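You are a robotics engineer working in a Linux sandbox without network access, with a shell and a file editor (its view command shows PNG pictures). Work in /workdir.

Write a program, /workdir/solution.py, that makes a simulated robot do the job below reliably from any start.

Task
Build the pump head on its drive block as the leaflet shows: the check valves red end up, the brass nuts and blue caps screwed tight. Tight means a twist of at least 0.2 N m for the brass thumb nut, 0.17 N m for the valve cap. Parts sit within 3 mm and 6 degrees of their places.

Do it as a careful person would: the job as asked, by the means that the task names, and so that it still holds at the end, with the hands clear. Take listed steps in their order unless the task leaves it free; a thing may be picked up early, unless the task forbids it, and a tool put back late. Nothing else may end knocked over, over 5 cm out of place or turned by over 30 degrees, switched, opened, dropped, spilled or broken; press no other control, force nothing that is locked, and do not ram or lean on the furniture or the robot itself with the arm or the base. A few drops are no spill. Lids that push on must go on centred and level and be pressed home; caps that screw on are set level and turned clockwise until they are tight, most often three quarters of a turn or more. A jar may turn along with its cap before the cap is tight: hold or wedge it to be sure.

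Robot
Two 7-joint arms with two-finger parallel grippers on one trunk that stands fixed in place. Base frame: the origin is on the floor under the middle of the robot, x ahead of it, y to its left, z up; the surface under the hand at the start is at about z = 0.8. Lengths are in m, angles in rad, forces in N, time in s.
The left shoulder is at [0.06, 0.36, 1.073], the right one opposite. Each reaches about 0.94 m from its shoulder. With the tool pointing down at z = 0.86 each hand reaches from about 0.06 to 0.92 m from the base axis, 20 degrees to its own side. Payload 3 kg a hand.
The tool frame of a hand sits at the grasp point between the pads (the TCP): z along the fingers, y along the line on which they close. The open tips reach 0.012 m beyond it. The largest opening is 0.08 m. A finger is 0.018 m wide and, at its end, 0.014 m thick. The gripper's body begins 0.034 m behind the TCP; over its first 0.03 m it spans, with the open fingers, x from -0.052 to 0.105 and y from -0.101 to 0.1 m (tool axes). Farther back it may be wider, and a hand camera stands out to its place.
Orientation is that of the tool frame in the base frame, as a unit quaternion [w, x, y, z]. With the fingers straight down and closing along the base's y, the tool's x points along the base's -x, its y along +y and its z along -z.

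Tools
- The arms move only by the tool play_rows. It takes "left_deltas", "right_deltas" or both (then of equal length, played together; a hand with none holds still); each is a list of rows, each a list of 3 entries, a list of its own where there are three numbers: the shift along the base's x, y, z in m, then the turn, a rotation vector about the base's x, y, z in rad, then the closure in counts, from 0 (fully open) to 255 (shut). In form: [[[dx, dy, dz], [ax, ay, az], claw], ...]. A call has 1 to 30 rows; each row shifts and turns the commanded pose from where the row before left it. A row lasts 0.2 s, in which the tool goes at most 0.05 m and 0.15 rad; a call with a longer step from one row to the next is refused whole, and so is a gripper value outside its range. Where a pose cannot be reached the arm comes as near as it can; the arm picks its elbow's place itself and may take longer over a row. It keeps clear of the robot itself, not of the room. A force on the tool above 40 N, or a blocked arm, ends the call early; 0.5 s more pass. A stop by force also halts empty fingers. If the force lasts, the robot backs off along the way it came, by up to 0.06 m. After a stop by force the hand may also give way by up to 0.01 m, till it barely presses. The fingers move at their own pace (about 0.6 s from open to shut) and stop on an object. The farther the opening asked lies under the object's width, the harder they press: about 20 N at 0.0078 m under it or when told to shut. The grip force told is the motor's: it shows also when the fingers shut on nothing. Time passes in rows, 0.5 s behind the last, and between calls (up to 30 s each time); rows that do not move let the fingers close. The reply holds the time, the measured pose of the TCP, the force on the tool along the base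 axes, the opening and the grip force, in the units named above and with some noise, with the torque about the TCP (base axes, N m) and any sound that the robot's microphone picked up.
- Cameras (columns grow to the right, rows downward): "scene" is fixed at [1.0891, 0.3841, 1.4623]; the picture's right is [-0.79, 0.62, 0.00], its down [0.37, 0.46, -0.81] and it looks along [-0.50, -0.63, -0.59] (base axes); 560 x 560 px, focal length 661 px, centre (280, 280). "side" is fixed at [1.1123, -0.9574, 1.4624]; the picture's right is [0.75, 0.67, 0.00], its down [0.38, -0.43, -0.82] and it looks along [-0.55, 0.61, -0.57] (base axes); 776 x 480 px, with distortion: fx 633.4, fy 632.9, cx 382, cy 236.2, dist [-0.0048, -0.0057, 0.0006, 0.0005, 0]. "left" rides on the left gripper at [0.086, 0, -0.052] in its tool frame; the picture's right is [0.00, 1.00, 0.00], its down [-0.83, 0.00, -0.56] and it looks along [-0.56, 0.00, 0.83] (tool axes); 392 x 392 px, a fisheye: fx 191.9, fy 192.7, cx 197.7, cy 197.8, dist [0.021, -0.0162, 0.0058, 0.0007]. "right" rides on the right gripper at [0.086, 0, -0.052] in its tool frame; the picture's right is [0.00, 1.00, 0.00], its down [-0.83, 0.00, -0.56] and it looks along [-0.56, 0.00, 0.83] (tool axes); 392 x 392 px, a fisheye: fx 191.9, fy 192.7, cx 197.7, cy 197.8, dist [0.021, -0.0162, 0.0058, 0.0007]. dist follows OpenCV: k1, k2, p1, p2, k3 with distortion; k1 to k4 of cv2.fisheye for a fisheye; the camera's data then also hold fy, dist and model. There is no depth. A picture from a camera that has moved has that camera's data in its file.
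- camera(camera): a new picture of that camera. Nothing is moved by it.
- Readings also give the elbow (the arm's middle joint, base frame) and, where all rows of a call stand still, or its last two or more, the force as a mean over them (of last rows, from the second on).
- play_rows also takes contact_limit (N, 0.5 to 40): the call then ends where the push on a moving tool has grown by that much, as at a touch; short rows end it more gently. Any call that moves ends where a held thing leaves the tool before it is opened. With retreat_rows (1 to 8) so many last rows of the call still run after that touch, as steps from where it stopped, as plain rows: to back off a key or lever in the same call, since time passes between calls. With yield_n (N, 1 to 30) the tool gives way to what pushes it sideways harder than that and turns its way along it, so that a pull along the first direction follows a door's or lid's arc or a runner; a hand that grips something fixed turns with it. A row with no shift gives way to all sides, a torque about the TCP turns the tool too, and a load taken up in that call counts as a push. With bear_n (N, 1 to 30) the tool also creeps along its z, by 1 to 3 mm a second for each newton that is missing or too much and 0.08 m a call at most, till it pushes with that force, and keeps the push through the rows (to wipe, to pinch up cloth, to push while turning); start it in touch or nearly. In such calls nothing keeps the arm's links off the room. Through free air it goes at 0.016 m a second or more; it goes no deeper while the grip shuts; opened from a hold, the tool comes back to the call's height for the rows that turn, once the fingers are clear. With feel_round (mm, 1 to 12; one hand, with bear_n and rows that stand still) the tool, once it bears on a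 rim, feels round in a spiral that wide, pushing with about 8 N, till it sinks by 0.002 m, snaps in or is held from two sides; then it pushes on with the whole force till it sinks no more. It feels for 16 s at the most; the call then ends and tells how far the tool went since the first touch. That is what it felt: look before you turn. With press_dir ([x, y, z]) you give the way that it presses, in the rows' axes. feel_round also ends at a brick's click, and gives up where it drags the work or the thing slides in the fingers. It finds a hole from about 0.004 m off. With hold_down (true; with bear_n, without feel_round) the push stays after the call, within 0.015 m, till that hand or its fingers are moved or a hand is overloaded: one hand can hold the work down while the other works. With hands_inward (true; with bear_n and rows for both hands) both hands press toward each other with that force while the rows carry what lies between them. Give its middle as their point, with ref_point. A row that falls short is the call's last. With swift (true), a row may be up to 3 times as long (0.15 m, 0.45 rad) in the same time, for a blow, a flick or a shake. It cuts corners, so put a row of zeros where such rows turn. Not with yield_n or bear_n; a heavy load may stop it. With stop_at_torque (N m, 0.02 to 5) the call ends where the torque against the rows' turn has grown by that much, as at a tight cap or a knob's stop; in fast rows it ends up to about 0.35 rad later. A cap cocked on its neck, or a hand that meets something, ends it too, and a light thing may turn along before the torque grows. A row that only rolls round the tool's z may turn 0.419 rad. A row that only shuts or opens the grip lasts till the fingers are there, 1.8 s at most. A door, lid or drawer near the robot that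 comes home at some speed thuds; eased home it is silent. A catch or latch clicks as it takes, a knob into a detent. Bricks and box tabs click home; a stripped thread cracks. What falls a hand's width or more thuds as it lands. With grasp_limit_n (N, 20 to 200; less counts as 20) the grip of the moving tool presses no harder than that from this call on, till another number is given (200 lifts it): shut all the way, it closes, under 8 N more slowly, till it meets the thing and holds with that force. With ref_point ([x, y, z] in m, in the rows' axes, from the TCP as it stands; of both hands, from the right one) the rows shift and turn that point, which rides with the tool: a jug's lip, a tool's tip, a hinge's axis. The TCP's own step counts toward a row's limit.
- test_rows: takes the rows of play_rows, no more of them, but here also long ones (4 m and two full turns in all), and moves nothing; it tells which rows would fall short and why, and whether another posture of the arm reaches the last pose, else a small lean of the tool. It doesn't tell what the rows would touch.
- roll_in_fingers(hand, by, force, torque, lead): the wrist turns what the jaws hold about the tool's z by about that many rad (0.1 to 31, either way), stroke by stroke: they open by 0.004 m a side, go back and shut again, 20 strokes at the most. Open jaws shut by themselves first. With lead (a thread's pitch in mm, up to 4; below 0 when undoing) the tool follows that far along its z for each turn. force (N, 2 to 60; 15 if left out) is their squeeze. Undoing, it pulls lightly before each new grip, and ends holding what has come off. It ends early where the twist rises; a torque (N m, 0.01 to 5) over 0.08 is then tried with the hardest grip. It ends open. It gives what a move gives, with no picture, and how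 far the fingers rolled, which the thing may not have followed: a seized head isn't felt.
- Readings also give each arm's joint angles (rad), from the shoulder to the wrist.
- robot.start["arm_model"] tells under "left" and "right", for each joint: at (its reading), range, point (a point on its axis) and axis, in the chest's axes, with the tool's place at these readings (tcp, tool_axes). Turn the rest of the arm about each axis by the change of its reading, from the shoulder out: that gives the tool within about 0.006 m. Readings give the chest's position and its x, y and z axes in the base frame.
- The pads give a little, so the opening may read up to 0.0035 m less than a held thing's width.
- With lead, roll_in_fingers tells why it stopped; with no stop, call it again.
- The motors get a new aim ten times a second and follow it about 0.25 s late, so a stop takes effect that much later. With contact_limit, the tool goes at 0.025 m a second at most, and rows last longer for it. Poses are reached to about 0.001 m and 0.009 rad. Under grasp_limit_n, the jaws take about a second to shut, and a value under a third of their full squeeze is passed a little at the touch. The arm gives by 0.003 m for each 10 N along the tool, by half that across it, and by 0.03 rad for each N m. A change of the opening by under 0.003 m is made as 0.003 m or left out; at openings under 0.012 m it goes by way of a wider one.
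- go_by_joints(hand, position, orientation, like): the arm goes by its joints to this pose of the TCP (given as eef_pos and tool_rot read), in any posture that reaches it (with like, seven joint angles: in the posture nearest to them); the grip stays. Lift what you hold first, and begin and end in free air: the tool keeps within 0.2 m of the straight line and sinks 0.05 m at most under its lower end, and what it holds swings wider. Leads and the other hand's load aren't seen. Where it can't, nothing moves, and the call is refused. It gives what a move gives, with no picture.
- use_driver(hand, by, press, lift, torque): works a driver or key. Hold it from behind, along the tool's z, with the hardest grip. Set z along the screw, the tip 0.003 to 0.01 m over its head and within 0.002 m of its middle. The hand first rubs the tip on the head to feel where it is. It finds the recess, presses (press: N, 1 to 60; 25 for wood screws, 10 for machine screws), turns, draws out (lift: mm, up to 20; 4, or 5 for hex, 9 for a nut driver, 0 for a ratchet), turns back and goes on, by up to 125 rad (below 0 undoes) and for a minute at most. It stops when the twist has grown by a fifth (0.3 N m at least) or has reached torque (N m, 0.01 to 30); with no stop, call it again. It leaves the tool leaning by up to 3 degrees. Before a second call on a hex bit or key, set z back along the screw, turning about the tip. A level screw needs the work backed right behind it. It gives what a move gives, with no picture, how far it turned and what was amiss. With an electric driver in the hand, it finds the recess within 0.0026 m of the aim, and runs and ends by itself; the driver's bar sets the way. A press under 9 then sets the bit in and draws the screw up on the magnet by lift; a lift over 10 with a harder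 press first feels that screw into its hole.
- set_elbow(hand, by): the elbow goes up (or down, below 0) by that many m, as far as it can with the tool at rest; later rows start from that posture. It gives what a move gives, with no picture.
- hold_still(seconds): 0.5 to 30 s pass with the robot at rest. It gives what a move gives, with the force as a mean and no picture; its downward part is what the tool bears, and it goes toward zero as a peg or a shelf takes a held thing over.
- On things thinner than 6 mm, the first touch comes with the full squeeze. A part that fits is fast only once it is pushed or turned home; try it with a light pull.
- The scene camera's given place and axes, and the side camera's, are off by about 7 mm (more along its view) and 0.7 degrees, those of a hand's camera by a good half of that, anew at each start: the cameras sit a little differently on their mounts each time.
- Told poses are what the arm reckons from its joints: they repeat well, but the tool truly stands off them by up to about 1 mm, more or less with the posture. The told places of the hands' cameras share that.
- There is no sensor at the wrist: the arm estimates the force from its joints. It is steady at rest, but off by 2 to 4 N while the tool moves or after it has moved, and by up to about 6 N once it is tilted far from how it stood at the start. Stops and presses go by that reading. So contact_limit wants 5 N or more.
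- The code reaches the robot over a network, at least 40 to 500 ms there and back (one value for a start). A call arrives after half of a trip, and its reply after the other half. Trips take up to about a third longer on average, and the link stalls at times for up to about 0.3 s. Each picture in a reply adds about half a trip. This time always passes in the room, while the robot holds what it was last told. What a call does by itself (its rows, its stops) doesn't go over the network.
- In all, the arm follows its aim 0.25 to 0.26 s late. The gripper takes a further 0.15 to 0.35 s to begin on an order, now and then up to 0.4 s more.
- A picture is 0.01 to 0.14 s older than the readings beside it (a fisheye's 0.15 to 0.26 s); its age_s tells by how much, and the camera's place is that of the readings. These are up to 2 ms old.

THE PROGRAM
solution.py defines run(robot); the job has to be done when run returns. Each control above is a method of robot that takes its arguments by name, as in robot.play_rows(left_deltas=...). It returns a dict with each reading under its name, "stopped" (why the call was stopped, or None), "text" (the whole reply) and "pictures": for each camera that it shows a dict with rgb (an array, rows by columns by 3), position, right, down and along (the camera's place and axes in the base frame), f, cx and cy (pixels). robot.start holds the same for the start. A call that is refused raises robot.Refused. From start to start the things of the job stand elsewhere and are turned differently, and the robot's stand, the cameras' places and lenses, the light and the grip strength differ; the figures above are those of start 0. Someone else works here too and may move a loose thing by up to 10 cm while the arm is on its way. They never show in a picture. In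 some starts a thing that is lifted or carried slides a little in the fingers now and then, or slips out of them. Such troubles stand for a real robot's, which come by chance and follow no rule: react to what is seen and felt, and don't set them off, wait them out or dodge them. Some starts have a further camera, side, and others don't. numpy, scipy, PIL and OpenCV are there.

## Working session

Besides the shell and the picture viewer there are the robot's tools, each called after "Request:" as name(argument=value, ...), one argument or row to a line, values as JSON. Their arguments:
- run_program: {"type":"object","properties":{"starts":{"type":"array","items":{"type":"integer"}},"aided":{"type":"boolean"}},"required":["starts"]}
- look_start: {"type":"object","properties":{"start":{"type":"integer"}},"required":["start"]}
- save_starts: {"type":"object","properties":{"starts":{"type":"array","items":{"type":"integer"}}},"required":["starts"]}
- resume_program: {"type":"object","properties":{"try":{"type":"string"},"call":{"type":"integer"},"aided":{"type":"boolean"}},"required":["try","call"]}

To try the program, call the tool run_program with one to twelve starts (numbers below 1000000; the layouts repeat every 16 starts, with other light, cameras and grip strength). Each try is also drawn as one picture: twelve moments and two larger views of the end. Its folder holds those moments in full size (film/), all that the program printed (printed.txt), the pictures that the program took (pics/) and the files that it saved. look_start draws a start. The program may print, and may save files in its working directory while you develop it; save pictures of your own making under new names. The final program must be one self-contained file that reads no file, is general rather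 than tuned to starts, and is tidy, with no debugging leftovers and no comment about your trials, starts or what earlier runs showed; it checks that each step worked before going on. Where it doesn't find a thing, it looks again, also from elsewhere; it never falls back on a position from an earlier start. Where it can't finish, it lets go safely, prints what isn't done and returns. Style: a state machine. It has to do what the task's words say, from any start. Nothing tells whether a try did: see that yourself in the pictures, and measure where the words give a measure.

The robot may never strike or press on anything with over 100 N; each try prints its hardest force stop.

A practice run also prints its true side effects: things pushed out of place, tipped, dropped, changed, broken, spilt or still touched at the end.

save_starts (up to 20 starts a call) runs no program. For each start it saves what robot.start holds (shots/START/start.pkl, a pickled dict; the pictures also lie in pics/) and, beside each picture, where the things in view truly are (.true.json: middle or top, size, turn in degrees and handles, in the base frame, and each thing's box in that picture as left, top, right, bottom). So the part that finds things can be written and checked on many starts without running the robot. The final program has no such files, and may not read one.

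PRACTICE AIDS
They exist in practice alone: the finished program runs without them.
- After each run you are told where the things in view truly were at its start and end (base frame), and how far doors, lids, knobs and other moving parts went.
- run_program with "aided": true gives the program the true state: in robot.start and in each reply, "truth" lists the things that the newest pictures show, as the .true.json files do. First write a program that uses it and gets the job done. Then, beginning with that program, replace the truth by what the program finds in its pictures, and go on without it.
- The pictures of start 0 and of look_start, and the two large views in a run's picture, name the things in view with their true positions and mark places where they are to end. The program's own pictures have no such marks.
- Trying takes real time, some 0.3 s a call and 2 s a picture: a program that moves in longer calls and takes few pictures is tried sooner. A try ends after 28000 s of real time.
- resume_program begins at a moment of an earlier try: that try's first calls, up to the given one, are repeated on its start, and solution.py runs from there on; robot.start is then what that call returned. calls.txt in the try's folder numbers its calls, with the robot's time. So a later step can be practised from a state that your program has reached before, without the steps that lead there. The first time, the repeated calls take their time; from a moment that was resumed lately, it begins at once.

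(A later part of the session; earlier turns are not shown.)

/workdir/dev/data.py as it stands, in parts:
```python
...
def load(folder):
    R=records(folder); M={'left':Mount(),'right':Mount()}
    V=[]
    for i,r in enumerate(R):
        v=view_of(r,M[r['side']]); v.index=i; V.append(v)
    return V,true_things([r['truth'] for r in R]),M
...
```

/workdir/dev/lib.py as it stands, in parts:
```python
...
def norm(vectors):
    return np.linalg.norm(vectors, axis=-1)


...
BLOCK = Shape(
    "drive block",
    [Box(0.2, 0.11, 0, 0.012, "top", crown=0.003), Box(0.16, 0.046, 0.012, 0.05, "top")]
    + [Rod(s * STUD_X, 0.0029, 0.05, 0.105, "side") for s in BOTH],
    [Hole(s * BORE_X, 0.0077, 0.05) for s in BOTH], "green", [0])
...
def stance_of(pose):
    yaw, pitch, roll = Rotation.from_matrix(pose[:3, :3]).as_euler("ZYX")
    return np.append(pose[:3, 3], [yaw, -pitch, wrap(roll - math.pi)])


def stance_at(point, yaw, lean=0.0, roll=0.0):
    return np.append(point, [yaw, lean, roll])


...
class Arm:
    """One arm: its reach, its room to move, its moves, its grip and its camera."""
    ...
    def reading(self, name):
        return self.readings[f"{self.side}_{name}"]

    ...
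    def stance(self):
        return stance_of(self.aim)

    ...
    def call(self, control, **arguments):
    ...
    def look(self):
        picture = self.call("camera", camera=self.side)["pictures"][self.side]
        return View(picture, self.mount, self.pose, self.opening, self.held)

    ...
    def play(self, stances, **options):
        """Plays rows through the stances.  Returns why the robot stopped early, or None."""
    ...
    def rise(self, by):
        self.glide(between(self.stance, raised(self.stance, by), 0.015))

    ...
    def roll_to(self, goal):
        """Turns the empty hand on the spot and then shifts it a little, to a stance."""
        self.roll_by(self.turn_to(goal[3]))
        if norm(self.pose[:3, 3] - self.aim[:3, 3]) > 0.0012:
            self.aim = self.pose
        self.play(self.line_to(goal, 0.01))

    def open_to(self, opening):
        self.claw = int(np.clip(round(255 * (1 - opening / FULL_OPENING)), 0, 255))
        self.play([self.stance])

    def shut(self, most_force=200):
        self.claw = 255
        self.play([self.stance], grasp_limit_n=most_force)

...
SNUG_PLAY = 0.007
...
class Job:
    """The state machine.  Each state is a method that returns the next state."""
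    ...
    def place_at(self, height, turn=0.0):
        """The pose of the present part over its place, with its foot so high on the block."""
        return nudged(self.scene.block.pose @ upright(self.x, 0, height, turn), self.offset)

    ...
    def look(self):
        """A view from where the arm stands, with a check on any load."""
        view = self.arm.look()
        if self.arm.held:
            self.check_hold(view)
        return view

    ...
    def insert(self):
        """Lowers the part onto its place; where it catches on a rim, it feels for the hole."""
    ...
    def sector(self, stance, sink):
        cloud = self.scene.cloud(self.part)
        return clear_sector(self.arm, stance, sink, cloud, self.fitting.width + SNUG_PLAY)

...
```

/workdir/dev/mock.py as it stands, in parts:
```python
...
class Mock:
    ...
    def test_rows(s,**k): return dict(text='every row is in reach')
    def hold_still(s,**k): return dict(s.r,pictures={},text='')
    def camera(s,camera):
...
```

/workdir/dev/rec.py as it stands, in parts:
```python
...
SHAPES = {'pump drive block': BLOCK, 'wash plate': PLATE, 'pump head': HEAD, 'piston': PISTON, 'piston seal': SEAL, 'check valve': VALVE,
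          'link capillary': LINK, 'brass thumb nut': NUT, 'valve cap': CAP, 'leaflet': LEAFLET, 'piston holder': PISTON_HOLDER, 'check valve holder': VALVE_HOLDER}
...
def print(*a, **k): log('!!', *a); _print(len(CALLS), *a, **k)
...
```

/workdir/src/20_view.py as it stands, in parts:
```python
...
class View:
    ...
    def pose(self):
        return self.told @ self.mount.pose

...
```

```bash
cd /workdir && export OMP_NUM_THREADS=1 && cat > dev/tw2.py <<'EOF'
import sys,glob,pickle,numpy as np,re
sys.path.insert(0,'/workdir/dev')
np.set_printoptions(precision=2,suppress=True,linewidth=220)
rows=[]
for d in sorted(glob.glob('runs/04[578]_*')):
    try: C=pickle.load(open(d+'/calls.pkl','rb'))
    except Exception as e: continue
    for i,c in enumerate(C):
        r=c['reply']; s=c['side']
        if c['control']!='play_rows' or not i: continue
        D=c['args'].get(s+'_deltas',[]); p=C[i-1]['reply']
        if len(D)<6 or s+'_force' not in p or p[s+'_force'][2]<18 or abs(D[0][1][2])<0.04 or abs(D[0][1][2])>0.08: continue
        rows.append(dict(d=d,i=i,s=s,n=len(D),tq='stop_at_torque' in c['args'],lim=c['args'].get('stop_at_torque'),q0=np.array(p[s+'_joint angles']),q1=np.array(r[s+'_joint angles']),
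            F0=np.array(p[s+'_force']),F1=np.array(r[s+'_force']),T0=np.array(p[s+'_ft_torque']),T1=np.array(r[s+'_ft_torque']),
            dp=1e3*(np.array(r[s+'_eef_pos'])-p[s+'_eef_pos']),stop=r['stopped'] or '',dt=r['time_s']-p['time_s'],pos=np.array(p[s+'_eef_pos'])))
pickle.dump(rows,open('dev/tw.pkl','wb'))
print(len(rows),sum(r['tq'] for r in rows))
for r in rows:
    if 'passed its limit' in r['stop']: print(r['d'][5:],r['i'],r['tq'],r['q0'],'->',r['q1'],r['dp'],round(r['dt'],1))
print('free rolls, largest drift')
for r in sorted([r for r in rows if not r['tq'] and 'passed its limit' not in r['stop']],key=lambda r:-np.hypot(*r['dp'][:2]))[:12]: print(r['d'][5:],r['i'],r['s'][0],r['q0'],'->',r['q1'],r['dp'],r['F1'],round(r['dt'],1))
D=np.array([np.hypot(*r['dp'][:2]) for r in rows if not r['tq']]); print(np.percentile(D,[10,50,75,90,97]))
print('sample'); 
for r in [r for r in rows if not r['tq']][::25]: print(r['d'][5:],r['i'],r['s'][0],r['q0'],'->',r['q1'],r['dp'],r['F1'],round(r['dt'],1))
EOF
timeout 550 python dev/tw2.py
```

```text
495 275
045_start164 446 False [-0.02  0.07  0.09  2.4  -0.01  0.67 -2.28] -> [ 0.02  0.07  0.03  2.41 -0.    0.67 -1.23] [-0.8 -6.4  0. ] 4.0
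047_start173 501 False [ 0.19  0.44  0.2   1.87 -0.12  0.84 -2.21] -> [ 0.34  0.43  0.02  1.87 -0.02  0.85 -1.16] [ 0.5 -7.7  0.1] 4.2
047_start175 893 True [-0.2   0.54  0.25  1.72 -0.17  0.9  -2.18] -> [-0.04  0.52  0.06  1.72 -0.04  0.9  -1.11] [-1.8 -8.4  0.2] 6.0
048_start178 670 False [-0.31  0.35  0.3   2.02 -0.15  0.79 -2.18] -> [-0.17  0.34  0.14  2.02 -0.07  0.79 -1.2 ] [-1.7 -8.   0. ] 4.2
048_start184 1027 False [ 0.68  0.15 -0.35  2.25  0.07  0.74 -2.33] -> [ 0.74  0.15 -0.43  2.25  0.09  0.75 -1.27] [-0.1 -6.5  0.2] 4.4
free rolls, largest drift
045_start156 525 r [ 0.16  0.49  0.05  1.77 -0.04  0.87 -2.26] -> [ 0.34  0.49 -0.17  1.78  0.1   0.88 -1.17] [ -1.7 -10.8   0.1] [ -8.6 -15.6  26. ] 4.3
047_start175 956 r [-0.11  0.53  0.16  1.71 -0.1   0.9  -2.23] -> [ 0.04  0.52 -0.04  1.72  0.02  0.9  -1.12] [-3.1 -9.6  0.1] [-15.9 -16.1  26.7] 4.6
048_start186 475 r [ 0.07  0.67  0.18  1.5  -0.14  0.99 -2.21] -> [ 0.25  0.65 -0.05  1.51  0.04  0.99 -1.12] [-1.3 -9.9  0.2] [-10.3 -15.3  27.3] 4.2
045_start167 694 r [-0.11  0.81  0.4   1.3  -0.32  1.09 -2.13] -> [ 0.02  0.77  0.19  1.31 -0.16  1.07 -1.02] [-1.2 -9.7 -0.2] [-11.6 -14.2  27.7] 4.3
048_start183 691 r [-0.1   0.81  0.39  1.3  -0.32  1.09 -2.13] -> [ 0.03  0.77  0.18  1.31 -0.15  1.07 -1.03] [-1.8 -9.6  0.2] [-12.  -16.5  28.8] 4.4
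045_start162 543 r [-0.13  0.34  0.11  2.02 -0.06  0.78 -2.24] -> [ 0.02  0.33 -0.06  2.03  0.03  0.78 -1.11] [-3.9 -8.7  0. ] [ -8.9 -15.3  27.7] 4.2
047_start169 884 r [ 0.08  0.66  0.25  1.51 -0.19  0.98 -2.18] -> [ 0.23  0.64  0.04  1.52 -0.04  0.98 -1.07] [-0.3 -9.5 -0.2] [ -8.1 -16.4  24.8] 4.4
045_start156 705 r [ 0.31  0.44  0.11  1.85 -0.07  0.84 -2.24] -> [ 0.46  0.44 -0.07  1.86  0.04  0.85 -1.13] [ 1.1 -9.4 -0.1] [ -3.  -17.2  26.7] 4.3
048_start186 521 r [ 0.09  0.67  0.17  1.49 -0.13  0.99 -2.22] -> [ 0.23  0.65 -0.03  1.5   0.02  0.99 -1.11] [-1.1 -9.3  0.2] [ -7.6 -15.7  25.6] 4.1
047_start179 539 r [ 0.16  0.39  0.    1.93 -0.01  0.81 -2.29] -> [ 0.34  0.4  -0.21  1.94  0.11  0.82 -1.18] [-0.8 -9.3  0.1] [ -5.7 -19.3  27.2] 4.2
048_start183 647 r [-0.1   0.81  0.4   1.29 -0.33  1.1  -2.13] -> [ 0.02  0.77  0.19  1.31 -0.16  1.07 -1.02] [-1.  -9.2  0.1] [ -7.5 -13.3  24.2] 4.4
048_start189 550 r [ 0.01  0.46  0.39  1.87 -0.23  0.85 -2.14] -> [ 0.18  0.43  0.19  1.88 -0.11  0.84 -1.03] [ 0.3 -9.2  0. ] [ -6.4 -17.6  27.9] 4.6
[4.1  7.26 8.02 8.6  9.48]
sample
045_start156 525 r [ 0.16  0.49  0.05  1.77 -0.04  0.87 -2.26] -> [ 0.34  0.49 -0.17  1.78  0.1   0.88 -1.17] [ -1.7 -10.8   0.1] [ -8.6 -15.6  26. ] 4.3
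045_start162 775 r [ 0.12  0.37  0.09  1.97 -0.05  0.8  -2.25] -> [ 0.27  0.37 -0.08  1.97  0.04  0.8  -1.13] [-0.7 -6.9  0.3] [ -5.1 -14.7  26.9] 4.2
045_start166 522 l [ 0.4   0.7   0.03  1.42 -0.03  1.01  0.73] -> [ 0.24  0.72  0.24  1.42 -0.19  1.02 -0.39] [-1.3 -2.   0. ] [-3.4 -3.4 25.4] 4.3
047_start169 1137 r [ 0.05  0.45  0.14  1.79 -0.08  0.9  -2.24] -> [ 0.2   0.45 -0.04  1.8   0.02  0.9  -1.11] [-0.1 -5.2  0.4] [-4.9 -9.5 24.2] 4.2
047_start173 794 r [ 0.46  0.28  0.11  2.11 -0.04  0.75 -2.25] -> [ 0.59  0.27 -0.03  2.12  0.01  0.75 -1.11] [ 1.7 -7.6  0.2] [ -0.5 -19.4  25.5] 4.2
047_start178 525 r [-0.06  0.34  0.04  2.02 -0.02  0.78 -2.27] -> [ 0.08  0.34 -0.12  2.02  0.06  0.78 -1.14] [-1. -7.  0.] [ -6.8 -13.7  26.3] 4.3
048_start180 1097 r [ 0.28  0.07 -0.04  2.35 -0.    0.71 -2.28] -> [ 0.33  0.07 -0.09  2.35  0.01  0.72 -1.11] [-0.2 -6.9  0.1] [ -9.  -13.5  25.6] 4.4
048_start183 1133 r [-0.05  0.62  0.28  1.54 -0.19  1.   -2.18] -> [ 0.09  0.6   0.07  1.55 -0.05  1.   -1.07] [ 0.3 -7.7  0. ] [ -2.1 -13.7  23.3] 4.4
048_start187 919 r [ 0.04  0.39  0.41  1.98 -0.21  0.81 -2.14] -> [ 0.2   0.36  0.23  1.99 -0.11  0.8  -1.02] [ 1.7 -6.1 -0.2] [ -1.3 -10.1  23.3] 4.3
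```

```bash
cd /workdir && export OMP_NUM_THREADS=1 && cat > dev/tw3.py <<'EOF'
import pickle,numpy as np
np.set_printoptions(precision=2,suppress=True,linewidth=220)
R=pickle.load(open('dev/tw.pkl','rb'))
def axis(r):
    d=r['dp']*1e-3; F=r['F1']
    return r['T1'][2]-r['T0'][2], r['T1'][2]-r['T0'][2]+d[0]*F[1]-d[1]*F[0]
for name,sel in (('limit roll, not felt',lambda r:r['tq'] and not r['stop']),('limit roll, felt',lambda r:r['tq'] and 'torque' in r['stop']),('free roll',lambda r:not r['tq'] and not r['stop'])):
  for part,z in (('nut',lambda r:r['pos'][2]<0.935),('cap',lambda r:r['pos'][2]>0.935)):
   for s in ('left','right'):
    S=[r for r in R if sel(r) and z(r) and r['s']==s]
    if not S: continue
    A=np.array([axis(r) for r in S]); P=[0,10,50,90,100]
    print(f'{name:22}',part,s[0],len(S),'tcp',np.percentile(A[:,0],P),'axis',np.percentile(A[:,1],P),'T1',np.percentile([r['T1'][2] for r in S],P),'drift',np.percentile([np.hypot(*r['dp'][:2]) for r in S],[10,50,90]),'Flat',np.percentile([np.hypot(*(r['F1']-r['F0'])[:2]) for r in S],[10,50,90]),'dt',np.percentile([r['dt'] for r in S],[10,50,90]))
print([r['stop'] for r in R if 'torque' in r['stop']][:3])
EOF
python dev/tw3.py; grep -h "twisted\|felt" runs/048_start18[0-2]/log.txt | head -30; sed -n 1,40p dev/e_nut.py
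```

```text
limit roll, not felt   nut l 2 tcp [-0.1 -0.1 -0.1 -0.1 -0.1] axis [-0.1 -0.1 -0.1 -0.1 -0.1] T1 [-0.05 -0.05 -0.04 -0.03 -0.03] drift [2.18 2.8  3.43] Flat [3.7  4.28 4.86] dt [4.72 5.2  5.68]
limit roll, not felt   nut r 29 tcp [-0.21 -0.03  0.05  0.11  0.16] axis [-0.22 -0.06  0.02  0.08  0.12] T1 [0.01 0.06 0.25 0.36 0.38] drift [4.39 6.43 9.21] Flat [ 8.26 12.39 19.4 ] dt [4.44 5.   6.72]
limit roll, not felt   cap r 23 tcp [-0.15 -0.1   0.06  0.14  0.17] axis [-0.18 -0.12  0.02  0.12  0.14] T1 [-0.04  0.09  0.19  0.28  0.39] drift [4.94 6.5  7.87] Flat [ 9.11 13.47 17.37] dt [4.62 5.7  6.48]
limit roll, felt       nut l 8 tcp [-0.11 -0.06  0.03  0.18  0.21] axis [-0.11 -0.06  0.03  0.18  0.21] T1 [-0.13 -0.09 -0.01  0.08  0.09] drift [0.62 1.54 2.14] Flat [1.3  1.94 3.51] dt [1.41 1.7  3.24]
limit roll, felt       nut r 103 tcp [-0.26 -0.15 -0.02  0.1   0.19] axis [-0.26 -0.14 -0.02  0.09  0.19] T1 [-0.3  -0.17  0.04  0.16  0.45] drift [0.99 3.41 7.46] Flat [0.9  2.59 4.3 ] dt [1.32 2.5  5.18]
limit roll, felt       cap l 8 tcp [-0.16 -0.12 -0.04  0.18  0.24] axis [-0.17 -0.12 -0.03  0.18  0.24] T1 [-0.03 -0.02  0.    0.1   0.15] drift [0.37 0.51 1.88] Flat [1.31 1.94 3.13] dt [1.1  1.5  3.84]
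limit roll, felt       cap r 101 tcp [-0.19 -0.13 -0.02  0.1   0.17] axis [-0.19 -0.13 -0.02  0.1   0.17] T1 [-0.33 -0.11  0.04  0.19  0.41] drift [0.63 2.82 5.9 ] Flat [0.92 2.5  3.96] dt [1.2 2.5 5.5]
free roll              nut l 8 tcp [-0.41 -0.17  0.01  0.1   0.14] axis [-0.41 -0.17  0.01  0.11  0.14] T1 [-0.17 -0.09  0.    0.05  0.08] drift [2.07 2.6  3.31] Flat [3.28 4.61 6.62] dt [4.27 4.3  4.73]
free roll              nut r 100 tcp [-0.35  0.06  0.2   0.29  0.45] axis [-0.37  0.01  0.16  0.27  0.38] T1 [-0.27  0.09  0.27  0.42  0.54] drift [5.4  7.47 9.26] Flat [10.24 15.19 17.71] dt [4.2 4.3 4.5]
free roll              cap l 8 tcp [-0.14 -0.08  0.07  0.24  0.24] axis [-0.15 -0.09  0.06  0.21  0.22] T1 [-0.01  0.05  0.14  0.26  0.27] drift [2.45 3.22 4.12] Flat [ 4.82  7.17 10.3 ] dt [4.2 4.3 4.4]
free roll              cap r 100 tcp [-0.33  0.03  0.16  0.31  0.43] axis [-0.33 -0.01  0.12  0.27  0.42] T1 [-0.12  0.09  0.27  0.37  0.66] drift [5.5  7.4  8.33] Flat [10.99 14.76 17.05] dt [4.1 4.3 4.5]
['stopped in row 7 (right hand): the torque grew by the amount asked; the commanded pose is now the measured one', 'stopped in row 11 (right hand): the torque grew by the amount asked; the commanded pose is now the measured one', 'stopped in row 4 (right hand): the torque grew by the amount asked; the commanded pose is now the measured one']
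 178   felt 0.0259 0.7000 
 470   twisted 22.5000 
 509   twisted 24.6000 
 675   twisted 26.5000 
 720   twisted 24.6000 
 909   twisted 26.2000 
 947   twisted 23.4000 
1098   twisted 25.6000 
1138   twisted 29.0000 
 805   twisted 27.1000 
 845   twisted 26.6000 
1017   twisted 25.3000 
1057   twisted 24.7000 
1317   twisted 23.2000 
1360   twisted 28.3000 
1556   felt 0.1193 -0.4000 
1557   felt 0.1182 -1.2000 
1558   felt 0.1177 -1.6000 
1559   felt 0.1177 7.7000 
1751   twisted 25.3000 
1793   twisted 27.2000 
 593   twisted 24.9000 
 639   twisted 24.5000 
 787   twisted 24.7000 
 827   twisted 25.5000 
1045   twisted 27.0000 
1085   twisted 25.4000 
1227   twisted 26.4000 
1266   twisted 25.1000 

def run(robot):
    readings = dict(robot.start); a = Arm(robot, 'right', readings); a.claw = 130
    def show(tag):
        r = readings
        extra = [l[:50] for l in r['text'].splitlines() if not l.startswith(('left', 'right', 'chest', 'time_s'))][:3]
        nut = [(t['foot_top_z'][0], t['yaw']) for t in r.get('truth') or [] if 'nut' in t['name'] and t['centre'][2] > .85]
        blk = [(t['centre'][:2], t['yaw']) for t in r.get('truth') or [] if 'block' in t['name']]
        print(tag, r['right_eef_pos'], 'Fz', r['right_force'][2], 'Tz', r['right_ft_torque'][2], 'w', r['right_grip_width'], nut, blk, extra or '')
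    a.call('roll_in_fingers', hand='right', by=20, force=20, torque=0.05, lead=1.0); a.aim = a.pose; show('seat')
    home = stance_at(a.pose[:3, 3], a.stance[3] + a.reading('joint angles')[6] + 1.0)
    def twist(z, opening, by, step, **k):
        a.open_to(0.04); g = home.copy(); g[2] = z; a.slide(g); a.settle(g); a.open_to(opening)
        if k: a.play([a.stance] * 6, **k); a.aim = a.pose
        g = a.stance; a.play(between(g, g - [0, 0, 0, by, 0, 0], turn=step), **k); a.aim = a.pose
    twist(0.9135, 0, 2.0, 0.07); show('plain slow')
    twist(0.9135, 0, 2.0, 0.14); show('plain fast')
    twist(0.9098, 0, 2.0, 0.07); show('deep slow')
    twist(0.9098, 0, 2.0, 0.14); show('deep fast')
    a.open_to(0.04); a.rise(0.02)
    for force in (15, 22, 29):
        twist(0.9275, 0.016, 1.2, 0.07, bear_n=force); show(f'top {force}'); a.rise(0.008)
```

```bash
cd /workdir && ls runs | awk -F_ '{print $1}' | uniq -c | tr '\n' ' '; echo; grep -l "plain slow\|top 22\|Tz" runs/*/printed.txt; cat dev/e_cap.py; cat dev/e_mech.py | head -60
```

```text
      1 002       1 003       1 004       1 005       4 006       2 007       7 008       1 009       1 010       1 011       1 012       1 013       1 014       1 015       1 016       1 017       1 018       1 019       1 020       1 021       3 022       3 023      12 024       4 025      12 026       3 027      12 028      12 029       1 030       1 031       1 032      12 033       1 034       1 035      12 036       1 037       1 038       1 039       6 040      12 041      12 042       2 043       2 044      12 045       4 046      12 047      12 048      12 049 
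runs/015_start0/printed.txt
runs/016_start0/printed.txt
runs/017_start0/printed.txt
runs/019_start0/printed.txt
runs/020_start0/printed.txt

def note(*a): pass
def run(robot):
    j = Job(robot); a = j.arm = j.builder = j.arms[1]; readings = a.readings
    a.mount.correct(np.array([-0.07, 3.52, -1.54, 9.49, 1.1, 4.63]) * 1e-3); a.claw = 130
    U = lambda x, y, z, yaw: upright(x, y, z, math.radians(yaw))
    j.block = Thing(BLOCK, U(0.618, -0.279, .8, 94))
    j.things = [j.block, Thing(PLATE, U(0.618, -0.279, .85, 94)), Thing(HEAD, U(0.618, -0.279, .868, 94)), Thing(NUT, U(0.613, -0.211, .897, 0)), Thing(NUT, U(0.623, -0.347, .897, 0)),
                Thing(VALVE, U(0.62, -0.304, .896, 0)), Thing(VALVE, U(0.617, -0.254, .896, 0))]
    for t in j.things[1:]: t.fitted = True
    j.things += [Thing(CAP, U(0.728, -0.333, .8, 0)), Thing(CAP, U(0.803, -0.079, .8, 0)), Thing(LINK, U(0.48, -0.117, .8, -107)), Thing(LEAFLET, U(0.395, -0.581, .8, 86)),
                 Thing(PISTON_HOLDER, U(0.596, 0.016, .8, 89)), Thing(VALVE_HOLDER, U(0.65, -0.09, .8, 90))]
    j.steps = j.steps[-3:]; a.rise(0.06)
    def show(tag):
        r = readings
        extra = [l[:60] for l in r['text'].splitlines() if not l.startswith(('left', 'right', 'chest', 'time_s'))][:3]
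        it = [(t['centre'][:2], t['foot_top_z'], t['yaw'], t['tilt']) for t in r.get('truth') or [] if SHAPES.get(t['name']) is j.part.shape and norm(np.subtract(t['centre'], j.part.middle)) < .03]
        print(len(CALLS), tag, round(j.foot_height(), 4), r['right_eef_pos'], 'Fz', r['right_force'][2], 'w', r['right_grip_width'], it, extra or '')
    def go(until):
        state = j.choose
        while state.__name__ != until: state = state()
    for k in range(2):
        go('insert')
        over, home = (j.holding_at(j.place_at(z, j.turn)) for z in (0.124, 0.098))
        a.feel_toward(over, 0.005); a.settle(over); show('over')
        a.feel_toward(home, 0.003); show('touch'); a.look()
        a.bear_down(8, feel_round=2); show('felt'); a.look()
        for i in range(14):
            r = a.call('roll_in_fingers', hand='right', by=3.14 if k == 0 else 20, force=20, torque=0.08, lead=1.0); a.aim = a.pose; show('roll')
            if 'rose' in r['text']: break
        home = stance_at(a.pose[:3, 3], a.stance[3] + a.reading('joint angles')[6] + 1.0)
        def twist(z, opening, by, step, **k):
            a.open_to(0.04); g = home.copy(); g[2] = z; a.slide(g); a.settle(g); a.open_to(opening)
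            if k: a.play([a.stance] * 6, **k); a.aim = a.pose
            g = a.stance; a.play(between(g, g - [0, 0, 0, by, 0, 0], turn=step), **k); a.aim = a.pose
        twist(home[2], 0, 2.0, 0.1); show('plain')
        a.open_to(0.04); a.rise(0.025); a.look()
        top = [t['foot_top_z'][1] for t in readings['truth'] if t['name'] == 'valve cap' and norm(np.subtract(t['centre'], j.part.middle)) < .04][0]
        for force in (15, 22, 29):
            twist(top + 0.0145, 0.013, 1.2, 0.07, bear_n=force); show(f'top {force}'); a.rise(0.008)
        a.held = None; j.part.pose = j.place_at(top - 0.826); j.part.fitted = True; j.steps.pop(0); a.rise(0.03)
    go('insert')
    top -= 0.8
    over = j.holding_at(j.place_at(top + 0.003, j.turn)); a.feel_toward(over, 0.005); a.settle(over); a.look(); show('over')
    for i in range(14):
        a.play([raised(a.stance, -0.0015)]); show('down')
        if readings['right_force'][2] > 30: break
    a.look()

Fitting = namedtuple("Fitting", "shape places width grip entry seat base")
BORES, STUDS = (-BORE_X, BORE_X), (-STUD_X, STUD_X)
FITTINGS = (
    Fitting(PISTON, BORES, 0.0138, 0.037, 0.05, 0.026, BLOCK),
    Fitting(PLATE, (0,), 0.032, 0.021, 0.105, 0.05, BLOCK),
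    Fitting(SEAL, BORES, 0.0138, 0.0138, 0.092, 0.068, PLATE),
    Fitting(HEAD, (0,), 0.032, 0.022, 0.105, 0.068, BLOCK),
    Fitting(NUT, STUDS, 0.0256, 0.016, 0.105, 0.096, HEAD),
    Fitting(VALVE, BORES, 0.0098, 0.026, 0.11, 0.096, HEAD),
    Fitting(CAP, BORES, 0.0226, 0.023, 0.112, 0.096, HEAD),
    Fitting(LINK, (0,), 0.063, 0.021, 0.124, 0.110, HEAD))
LOCAL = np.array([0.003, 0.003, 0.0015, 0.003, 0.003, 0.05])

class X:
    def __init__(s, robot):
        s.robot = robot; s.readings = dict(robot.start)
        s.arms = [Arm(robot, side, s.readings) for side in ('left', 'right')]
    def cloud(s, *but):
        return np.vstack([t.cloud() for t in s.things if t not in but and not any(t is a.held for a in s.arms)])
    def survey(s):
        none = np.zeros((0, 3)); Arm.tag = 'high'
        park = lambda a: stance_at((0.40, math.copysign(0.52, a.shoulder[1]), HIGH + 0.04), math.pi, 0.0)
        for a in s.arms:
            a.slide(raised(a.stance, max(0, HIGH - a.stance[2]))); a.travel(park(a), none)
        a = s.arm = s.arms[1]
        g = stance_with_eye(np.array([0.72, -0.15, 0]), 1.57, 0.3); g[2] = HIGH; a.travel(g, none); a.look()
        s.things = true_things([s.robot.start['truth']] + [r['truth'] for r in REC])
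        s.block = [t for t in s.things if t.shape is BLOCK][0]
        top = apply(s.block.pose, (0, 0, 0.05)); out = math.atan2(*(top - a.shoulder)[1::-1]); vs = []; Arm.tag = 'cal'
        for yaw, lean, slant, dist in ((-1.57, 0, 0.55, 0.17), (3.14, 0, 0.55, 0.17), (3.14, 0.4, 0.0, 0.17), (3.14, -0.3, 0.8, 0.2), (1.57, 0, 0, 0.14), (1.57, 0, 0.55, 0.17), (0.0, 0, 0.55, 0.17)):
            g = a.viewpoint(top, s.cloud(), out + yaw, lean, slant, dist)
            if g is not None and a.route(g, s.cloud()):
                a.travel(g, s.cloud()); vs.append(a.look())
        for reach in (9, 3): fit([s.block], vs, reach=reach, blockers=s.things, calibrate=True)
        print('mount', a.mount.error * 1e3)
        for rows in ([[[0,0,.01],[0,0,0],0]], [[[0,0,.01],[0,0,0],0],[[.5,0,0],[0,0,0],0]]):
            r = s.robot.test_rows(right_deltas=rows); print({k: str(v)[:400] for k, v in r.items()})
    def views(s, g, but=()):
        a = s.arm; vs = []
        while not a.can_take(g, s.cloud(), a.opening, 0.0105, 0): g = raised(g, 0.005)
        for dx, dy in ((-0.06, 0.04), (-0.06, -0.04), (0, 0)):
            h = g.copy(); h[:3] += heading(g[3]) * dx + heading(g[3] + math.pi / 2) * dy
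            if (dx, dy) == (0, 0) or a.can_take(h, s.cloud(*but), a.opening, 0.011):
                a.travel(h, s.cloud(*but)); vs.append(a.look())
        return vs
    def pick(s, t, F):
        a = s.arm; Arm.tag = 'pick'; op = min(0.08, F.width + 0.018)
        def grasp():
            p = apply(t.pose, (0, 0, F.grip)); nat = math.pi + math.atan2(*(p - a.shoulder)[1::-1])
            yaws = nat + np.arange(-12, 12) * math.tau / 24 if t.shape.is_round else yaw_of(t.pose) + np.array([0, math.pi]) + (math.pi / 2 if t.shape is LINK else 0)
            for off, y in itertools.product((0, .006, -.006, .012, -.012, .018, -.018, .024, -.024), sorted(yaws, key=lambda y: abs(wrap(y - nat)))):
                g = stance_at(apply(t.pose, (off, 0, F.grip)), y)
                if a.spare_reach(raised(g, .06)) > 0.003 and a.room(g, s.cloud(t), op)[0] > 0.004: return g, off
        g, off = grasp(); vs = s.views(raised(g, 0.055)); old = t.pose.copy()
        fit([t], vs, LOCAL, blockers=s.things)
        print(' pick', t.shape.name, off, 'moved', (t.pose[:3, 3] - old[:3, 3]) * 1e3, 'sup', round(support(t, vs, s.things), 2))
        t.pose = upright(*t.pose[:3, 3], yaw_of(t.pose))
        g[:3] = apply(t.pose, (off, 0, F.grip))
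        if not t.shape.is_round: g[3] += wrap(2 * (yaw_of(t.pose) + (math.pi / 2 if t.shape is LINK else 0) - g[3])) / 2
```

```bash
cd /workdir && for f in $(grep -l "Tz" runs/*/printed.txt); do echo "== $f"; cut -c1-260 $f | tail -32; done | head -150
```

```text
== runs/015_start0/printed.txt
r.05 587.4 217.0 Tz -0.03 w 0.0389 0.0 [(0.896, 22.0)] ['fingers rolled: 3.211', 'strokes: 4', 'stopped: the twist at the wrist rose to the torque asked for']
-0.614
0.1 turned 0.09 594.4 233.6 Tz 0.03 w 0.0253 19.6 [(0.896, 14.0)] ['stopped in row 4 (right hand): the torque grew by the amount asked; th']
0.14 turned 0.02 601.5 238.3 Tz -0.24 w 0.0248 20.1 [(0.896, 13.0)] ['stopped in row 2 (right hand): the torque grew by the amount asked; th']
0.18 turned 0.02 608.0 238.8 Tz -0.23 w 0.0248 19.7 [(0.896, 13.0)] ['stopped in row 2 (right hand): the torque grew by the amount asked; th']
0.2 turned 0.15 616.2 230.9 Tz -0.21 w 0.0248 19.9 [(0.896, 6.0)] ['stopped in row 5 (right hand): the torque grew by the amount asked; th']
0.22 turned 0.06 623.5 236.5 Tz -0.2 w 0.025 20.4 [(0.896, 7.0)] ['stopped in row 3 (right hand): the torque grew by the amount asked; th']
0.24 turned 0.22 631.6 227.0 Tz -0.09 w 0.0248 20.0 [(0.896, 3.0)] ['stopped in row 7 (right hand): the torque grew by the amount asked; th']
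0.26 turned 0.02 638.6 238.4 Tz -0.3 w 0.0254 19.8 [(0.896, 3.0)] ['stopped in row 2 (right hand): the torque grew by the amount asked; th']
0.28 turned 0.22 646.7 226.8 Tz -0.19 w 0.025 20.0 [(0.896, 3.0)] ['stopped in row 8 (right hand): the torque grew by the amount asked; th']
0.3 turned 0.20 655.1 228.2 Tz -0.14 w 0.0248 20.0 [(0.896, 3.0)] ['stopped in row 6 (right hand): the torque grew by the amount asked; th']
0.34 turned 1.18 671.0 171.1 Tz 0.02 w 0.025 19.9 [(0.896, 3.0)] []
0.4 turned 1.18 688.0 169.8 Tz 0.08 w 0.025 20.1 [(0.896, 2.0)] []
== runs/016_start0/printed.txt
r.05 0.9129 217.0 Fz -1.3 Tz -0.03 w 0.0389 [(0.896, 22.0)] ['fingers rolled: 3.211', 'strokes: 4', 'stopped: the twist at the wrist rose to the torque asked for']
130 Tz mean -0.006 sd 0.072 [22.0, 22.0, 22.0, 22.0, 22.0, 22.0, 22.0, 22.0]
255 Tz mean 0.13 sd 0.112 [19.0, 7.0, 1.0, 1.0, 0.0, 0.0, 0.0, 0.0]
130 Tz mean -0.03 sd 0.088 [0.0, 0.0, 0.0, 0.0, 0.0, 0.0, 0.0, 0.0]
255 Tz mean 0.083 sd 0.118 [0.0, 0.0, 0.0, -1.0, -1.0, -1.0, -1.0, -1.0]
shut 0.9209 117.5 Fz 0.1 Tz -0.17 w 0.0253 [(0.896, -1.0)] 
push 0.9209 117.5 Fz 4.3 Tz -0.2 w 0.0253 [(0.896, -1.0)] 
push 0.9208 117.5 Fz 8.3 Tz -0.15 w 0.0253 [(0.896, -1.0)] 
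push 0.9204 117.3 Fz 11.1 Tz -0.1 w 0.0253 [(0.896, -1.0)] 
push 0.9191 117.3 Fz 13.8 Tz -0.12 w 0.0253 [(0.896, -1.0)] 
push 0.9191 117.3 Fz 16.2 Tz -0.1 w 0.0253 [(0.896, -1.0)] 
push 0.919 117.4 Fz 20.2 Tz -0.11 w 0.0253 [(0.896, -1.0)] 
push 0.919 117.4 Fz 24.3 Tz -0.1 w 0.0253 [(0.896, -1.0)] 
== runs/017_start0/printed.txt
r.05 0.9129 Fz -1.3 Tz -0.03 w 0.0389 [(0.896, 22.0)] [94.0] ['fingers rolled: 3.211', 'strokes: 4', 'stopped: the twist at the wrist rose to the torque']
0.09 0.9129 Fz -1.0 Tz -0.14 w 0.0389 [(0.896, 14.0)] [94.0] ['fingers rolled: 0.017', 'strokes: 2', 'stopped: the twist at the wrist rose to the torque']
0.12 0.9129 Fz 0.0 Tz -0.02 w 0.0389 [(0.896, 9.0)] [94.0] ['fingers rolled: 0.017', 'strokes: 2', 'stopped: the twist at the wrist rose to the torque']
0.15 0.9129 Fz -0.1 Tz -0.08 w 0.0389 [(0.896, 8.0)] [94.0] ['fingers rolled: 0.0', 'strokes: 2', 'stopped: the twist at the wrist rose to the torque']
0.17 0.9129 Fz -1.4 Tz -0.16 w 0.0389 [(0.896, 8.0)] [94.0] ['fingers rolled: 0.0', 'strokes: 2', 'stopped: the twist at the wrist rose to the torque']
0.19 0.9129 Fz -0.4 Tz -0.04 w 0.0389 [(0.896, 8.0)] [94.0] ['fingers rolled: 0.017', 'strokes: 2', 'stopped: the twist at the wrist rose to the torque']
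0.2 0.9129 Fz -0.1 Tz -0.02 w 0.0397 [(0.896, 1.0)] [94.0] ['fingers rolled: 2.007', 'strokes: 2']
0.21 0.9133 Fz -0.6 Tz -0.07 w 0.04 [(0.896, 1.0)] [93.0] ['fingers rolled: 1.553', 'strokes: 3', 'stopped: the twist at the wrist rose to the torque']
0.22 0.9133 Fz 0.1 Tz -0.17 w 0.039 [(0.896, 0.0)] [93.0] ['fingers rolled: 2.007', 'strokes: 3']
0.23 0.9135 Fz 0.4 Tz 0.03 w 0.039 [(0.896, -1.0)] [93.0] ['fingers rolled: 0.035', 'strokes: 2', 'stopped: the twist at the wrist rose to the torque']
0.24 0.9134 Fz 1.0 Tz 0.07 w 0.0398 [(0.896, 0.0)] [93.0] ['fingers rolled: 1.466', 'strokes: 3', 'stopped: the twist at the wrist rose to the torque']
bear 0.9189 Fz 5.4 Tz -0.06 w 0.0251 [(0.896, 0.0)] [93.0] 
6 0.9145 Fz 3.5 Tz 0.17 w 0.0254 [(0.896, 0.0)] [93.0] 
bear 0.9135 Fz 11.7 Tz 0.09 w 0.0253 [(0.896, 0.0)] [93.0] 
12 0.9132 Fz 11.5 Tz 0.16 w 0.0254 [(0.896, -3.0)] [93.0] 
bear 0.9083 Fz 20.5 Tz 0.04 w 0.0256 [(0.896, -3.0)] [93.0] 
20 0.9081 Fz 22.7 Tz 0.03 w 0.025 [(0.896, -13.0)] [93.0] 
== runs/019_start0/printed.txt
seat [0.6223, -0.3468, 0.9129] Fz -1.3 Tz -0.03 w 0.0389 [(0.896, 22.0)] [([0.618, -0.279], 94.0)] ['fingers rolled: 3.211', 'strokes: 4', 'stopped: the twist at the wrist rose to the torque']
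plain slow [0.6222, -0.3468, 0.9132] Fz -0.2 Tz -0.01 w 0.0256 [(0.896, 1.0)] [([0.618, -0.279], 94.0)] 
plain fast [0.6223, -0.3468, 0.9136] Fz -0.8 Tz 0.09 w 0.0254 [(0.896, 0.0)] [([0.618, -0.279], 94.0)] 
deep slow [0.622, -0.3469, 0.9097] Fz -0.2 Tz -0.02 w 0.0254 [(0.896, 0.0)] [([0.618, -0.279], 94.0)] 
deep fast [0.6221, -0.3473, 0.91] Fz -0.5 Tz 0.03 w 0.0254 [(0.896, -1.0)] [([0.618, -0.279], 94.0)] 
top 15 [0.6229, -0.3464, 0.9253] Fz 14.4 Tz -0.01 w 0.0166 [(0.896, -6.0)] [([0.618, -0.279], 94.0)] 
top 22 [0.6232, -0.347, 0.9251] Fz 21.9 Tz 0.24 w 0.017 [(0.896, -16.0)] [([0.618, -0.279], 94.0)] 
top 29 [0.6219, -0.3493, 0.9251] Fz 31.1 Tz 0.2 w 0.015 [(0.896, -26.0)] [([0.618, -0.279], 94.0)] 
```

```bash
cd /workdir && export OMP_NUM_THREADS=1 && cat dev/build.sh; cat dev/rec.py; cat > dev/gs.py <<'EOF'
import glob,pickle,numpy as np
for d in sorted(glob.glob('runs/04[578]_*')):
    try: C=pickle.load(open(d+'/calls.pkl','rb'))
    except Exception: continue
    g=[c['reply'].get(c['side']+'_gripper_force',0) for c in C]
    side=max(('left','right'),key=lambda s:sum(c['side']==s for c in C))
    print(d[10:],side[0],round(np.percentile([x for x in g if x>5],90)),len(C),end=' | ')
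EOF
timeout 500 python dev/gs.py
```

```text
#!/bin/bash
# usage: build.sh [extra files...]  -> solution.py
cd /workdir; cat src/[0-9]*.py > dev/lib.py; cat dev/lib.py "$@" > solution.py; python3 -m py_compile solution.py


import pickle, traceback, time as _time
np.set_printoptions(precision=4, suppress=True, linewidth=160)
REC, CALLS, LOG = [], [], []
_look, _call = Arm.look, Arm.call
def _rec_call(self, control, **arguments):
    reply = _call(self, control, **arguments)
    CALLS.append(dict(side=self.side, control=control, args=arguments, aim=self.aim.copy(), pose=self.pose,
                      held=(self.held.shape.name, self.hold.copy()) if self.held else None,
                      reply={k: v for k, v in reply.items() if k not in ('pictures',)}, tag=getattr(Arm, 'tag', '')))
    if control == 'camera':
        picture = dict(reply["pictures"][self.side])
        picture['rgb'] = cv2.imencode('.png', np.ascontiguousarray(picture['rgb']), [cv2.IMWRITE_PNG_COMPRESSION, 1])[1]
        REC.append(dict(side=self.side, picture=picture, tool=self.pose, opening=self.opening, tag=getattr(Arm, 'tag', ''),
                    truth=reply.get('truth'), mount=self.mount.error.copy(), time=self.readings['time_s'], call=len(CALLS),
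                    held=(self.held.shape.name, self.hold.copy()) if self.held else None,
                    q=self.reading('joint angles'), elbow=self.reading('elbow')))
    return reply
def _rec_look(self, *a, **k):
    view = _look(self, *a, **k); view.index = len(REC) - 1
    return view
Arm.look, Arm.call = _rec_look, _rec_call
def save_rec():
    for i in range(0, len(REC), 80): pickle.dump(REC[i:i + 80], open(f'rec{i // 80}.pkl', 'wb'))
    pickle.dump((STOCKS, PLANS), open('moments.pkl', 'wb')); pickle.dump(CALLS, open('calls.pkl', 'wb')); open('log.txt', 'w').write('\n'.join(LOG) + '\n')

SHAPES = {'pump drive block': BLOCK, 'wash plate': PLATE, 'pump head': HEAD, 'piston': PISTON, 'piston seal': SEAL, 'check valve': VALVE,
          'link capillary': LINK, 'brass thumb nut': NUT, 'valve cap': CAP, 'leaflet': LEAFLET, 'piston holder': PISTON_HOLDER, 'check valve holder': VALVE_HOLDER}
def true_things(lists):
    out = {}
    for L in lists:
        for t in L or []:
            if t['name'] in SHAPES:
                out[(t['name'], round(t['centre'][0], 2), round(t['centre'][1], 2))] = Thing(SHAPES[t['name']], upright(*t['centre'][:2], t['foot_top_z'][0], math.radians(t['yaw'])))
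    return list(out.values())

def _truth_of(thing):
    T = [t for t in (CALLS[-1]['reply'].get('truth') or [] if CALLS else []) if SHAPES.get(t['name']) is thing.shape]
    if not T: return ''
    t = min(T, key=lambda t: norm(np.subtract(t['centre'], thing.middle)))
    return f"<true {((np.subtract(t['centre'], thing.middle)) * 1e3).round(1)} z{t['foot_top_z'][0]} yaw{t['yaw']:.0f} tilt{t['tilt']}>"
def _fmt(x):
    if isinstance(x, Thing): return f"{x.shape.name}@{x.pose[:3, 3]}/{math.degrees(yaw_of(x.pose)):.1f}"
    if isinstance(x, Shape): return x.name
    if isinstance(x, View): return f"#{x.index}"
    if isinstance(x, Find): return f"{x.merit:.2f}{x.thing.middle[:2].round(3)}"
    if isinstance(x, list): return '[' + ' '.join(map(_fmt, x[:6])) + ']'
    if isinstance(x, float): return f'{x:.4f}'
    return str(x)
JOB = [None]
def log(*a): LOG.append(f"{len(CALLS):4d} " + ' '.join(map(_fmt, a)))
def note(kind, *a):
    j = JOB[0]
    if kind == 'error':
        if isinstance(a[0], TimeoutError): raise a[0]
        if not isinstance(a[0], (Trouble, j.robot.Refused)): print('BUG', traceback.format_exc()[-900:])
    elif kind == 'measure':
        thing, found, merit, views = a
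        log('  measure', thing.shape, ((found.pose - thing.pose)[:3, 3] * 1e3).round(1), f'merit {merit:.2f}', views[-4:], _truth_of(found))
    elif kind == 'hold':
        kept, views = a
        log('  hold', ((kept.pose - j.arm.hold)[:3, 3] * 1e3).round(2), f'sup {support(kept, views):.2f}', f'w {j.arm.opening}', views, _truth_of(j.part))
    elif kind == 'slide':
        merit, slid, kept, views = a
        log('    slide', f'{merit:.2f}', ((slid.middle - kept.middle) * 1e3).round(1), np.degrees(turn_between(kept.pose, slid.pose)).round(1))
    elif kind in ('between', 'over'):
        log('  ' + kind, f'sup {support(a[0], [a[1]], j.scene.things):.2f}', a[1], _truth_of(a[0]))
    elif kind == 'calibrate':
        log('  calibrate', *a, [(m.error * 1e3).round(1) for m in {v.mount for v in a[2]}], _truth_of(a[1]))
    else: log('  ' + kind, *a, _truth_of(j.part) if j.part else '')
_print = print
def print(*a, **k): log('!!', *a); _print(len(CALLS), *a, **k)
def _wrap(name):
    f = getattr(Job, name)
    def g(self):
        Arm.tag = name; JOB[0] = self
        extra = ''
        if name in ('approach', 'set_down') and self.grasp: extra = f"{self.grasp.arm.side} {self.grasp.stance.round(3)} spot {None if self.spot is None else (self.spot.pose[:3, 3].round(3), round(Thing(self.part.shape, self.spot.pose).tilt, 2), self.spot.stance.round(2))}"
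        log(name.upper(), f"t{self.arms[0].readings['time_s']:.0f}", self.part or '', extra)
        return f(self)
    g.__name__ = name; setattr(Job, name, g)
for _n in STATES if 'STATES' in globals() else [n for n in 'survey calibrate sweep search examine plan approach pick set_down drag carry insert screw tighten let_go push_home inspect recover finish abandon move_leaflet return_leaflet review'.split() if hasattr(Job, n)]: _wrap(_n)
STOCKS = []
_take = Scene.take_stock
def _rec_take(self, views, area):
    STOCKS.append(dict(call=len(CALLS), tag=Arm.tag, views=[v.index for v in views], area=area, astray=[s.name for s in self.astray],
                       things=[(t.shape.name, t.pose.copy(), t.fitted, t.held, t.doubtful) for t in self.things]))
    return _take(self, views, area)
Scene.take_stock = _rec_take
PLANS = []
_plan = Job.plan
def plan(self):
    PLANS.append(dict(call=len(CALLS), steps=len(self.steps), fitting=self.fitting.shape.name, x=self.x, builder=self.builder.side, readings={k: v for k, v in self.arms[0].readings.items() if k not in ('pictures', 'truth')},
                      things=[(t.shape.name, t.pose.copy(), t.fitted, t.held, t.doubtful) for t in self.scene.things]))
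    return _plan(self)
Job.plan = plan
_run = run
def run(robot):
    try:
        _run(robot)
    finally:
        save_rec()
tart156 r 42 1305 | tart157 r 42 492 | tart158 r 33 665 | tart159 r 41 1422 | tart160 r 26 1573 | tart161 r 42 628 | tart162 r 31 1288 | tart163 r 45 1385 | tart164 r 25 1266 | tart165 r 34 1278 | tart166 l 37 1292 | tart167 r 35 1293 | tart168 r 25 1248 | tart169 r 38 1406 | tart170 r 35 1445 | tart171 r 36 1416 | tart172 r 23 1341 | tart173 r 20 1345 | Traceback (most recent call last):
  File "/workdir/dev/gs.py", line 7, in <module>
    print(d[10:],side[0],round(np.percentile([x for x in g if x>5],90)),len(C),end=' | ')
                               ~~~~~~~~~~~~~^^^^^^^^^^^^^^^^^^^^^^^^^^
    return _quantile_unchecked(
        a, q, axis, out, overwrite_input, method, keepdims, weights)
    return _ureduce(a,
                    func=_quantile_ureduce_func,
    ...<5 lines>...
                    overwrite_input=overwrite_input,
                    method=method)
    r = func(a, **kwargs)
    result = _quantile(arr,
                       quantiles=q,
    ...<2 lines>...
                       out=out,
                       weights=wgt)
    slices_having_nans = np.isnan(arr[-1, ...])
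                                  ~~~^^^^^^^^^
IndexError: index -1 is out of bounds for axis 0 with size 0
```

```bash
cd /workdir && cat > dev/twist.py <<'EOF'


# practice only: measures the twist that a screwed part holds
SERIES = []
def _yaws(j):
    T = j.arm.readings.get('truth') or []
    P = [t for t in T if SHAPES.get(t['name']) is j.part.shape and norm(np.subtract(t['centre'], j.part.middle)) < 0.02]
    B = [t for t in T if SHAPES.get(t['name']) is BLOCK]
    return (P[0]['yaw'] if P else np.nan), (B[0]['yaw'] if B else np.nan)
def _series(j, tag, steps):
    arm, out = j.arm, []
    for _ in range(steps):
        arm.play([arm.stance + [0, 0, 0, -0.015, 0, 0]])
        for k in range(3):
            if k: arm.call('hold_still', seconds=0.5)
            out.append([arm.reading('ft_torque')[2], *_yaws(j), stance_of(arm.pose)[3], *arm.force, arm.reading('gripper_force'), *arm.pose[:2, 3]])
    SERIES.append((j.part.shape.name, j.x, tag, np.array(out))); pickle.dump(SERIES, open('series.pkl', 'wb'))
def _test(j, tag):
    arm, f = j.arm, j.fitting
    seated = j.place_at(f.seat + f.grip)[:3, 3]
    arm.open_to(f.width + SNUG_PLAY)
    low, high = j.sector(stance_at(seated, arm.stance[3]), 0.0)
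    arm.roll_to(stance_at(seated, high - 0.2 * (high - low))); arm.look()
    _series(j, tag + ' open', 12)
    arm.shut()
    _series(j, tag + ' shut', 40)
    arm.open_to(f.width + SNUG_PLAY)
    _series(j, tag + ' after', 8)
_screw, _tighten, _roll = Job.screw, Job.tighten, Arm.roll_by
def screw(self):
    nxt = _screw(self)
    print('after screw', self.part.shape.name, self.x, _yaws(self))
    if self.x < 0 and not self.gaps: _test(self, 'early')
    return nxt
def tighten(self):
    nxt = _tighten(self)
    print('after tighten', self.part.shape.name, self.x, _yaws(self), self.part.fast)
    if self.part.fast:
        _test(self, 'final'); self.arm.rise(0.02)
        print('after test', _yaws(self))
    return nxt
Job.screw, Job.tighten = screw, tighten
EOF
dev/build.sh dev/rec.py dev/twist.py
```

```text
(no output)
```

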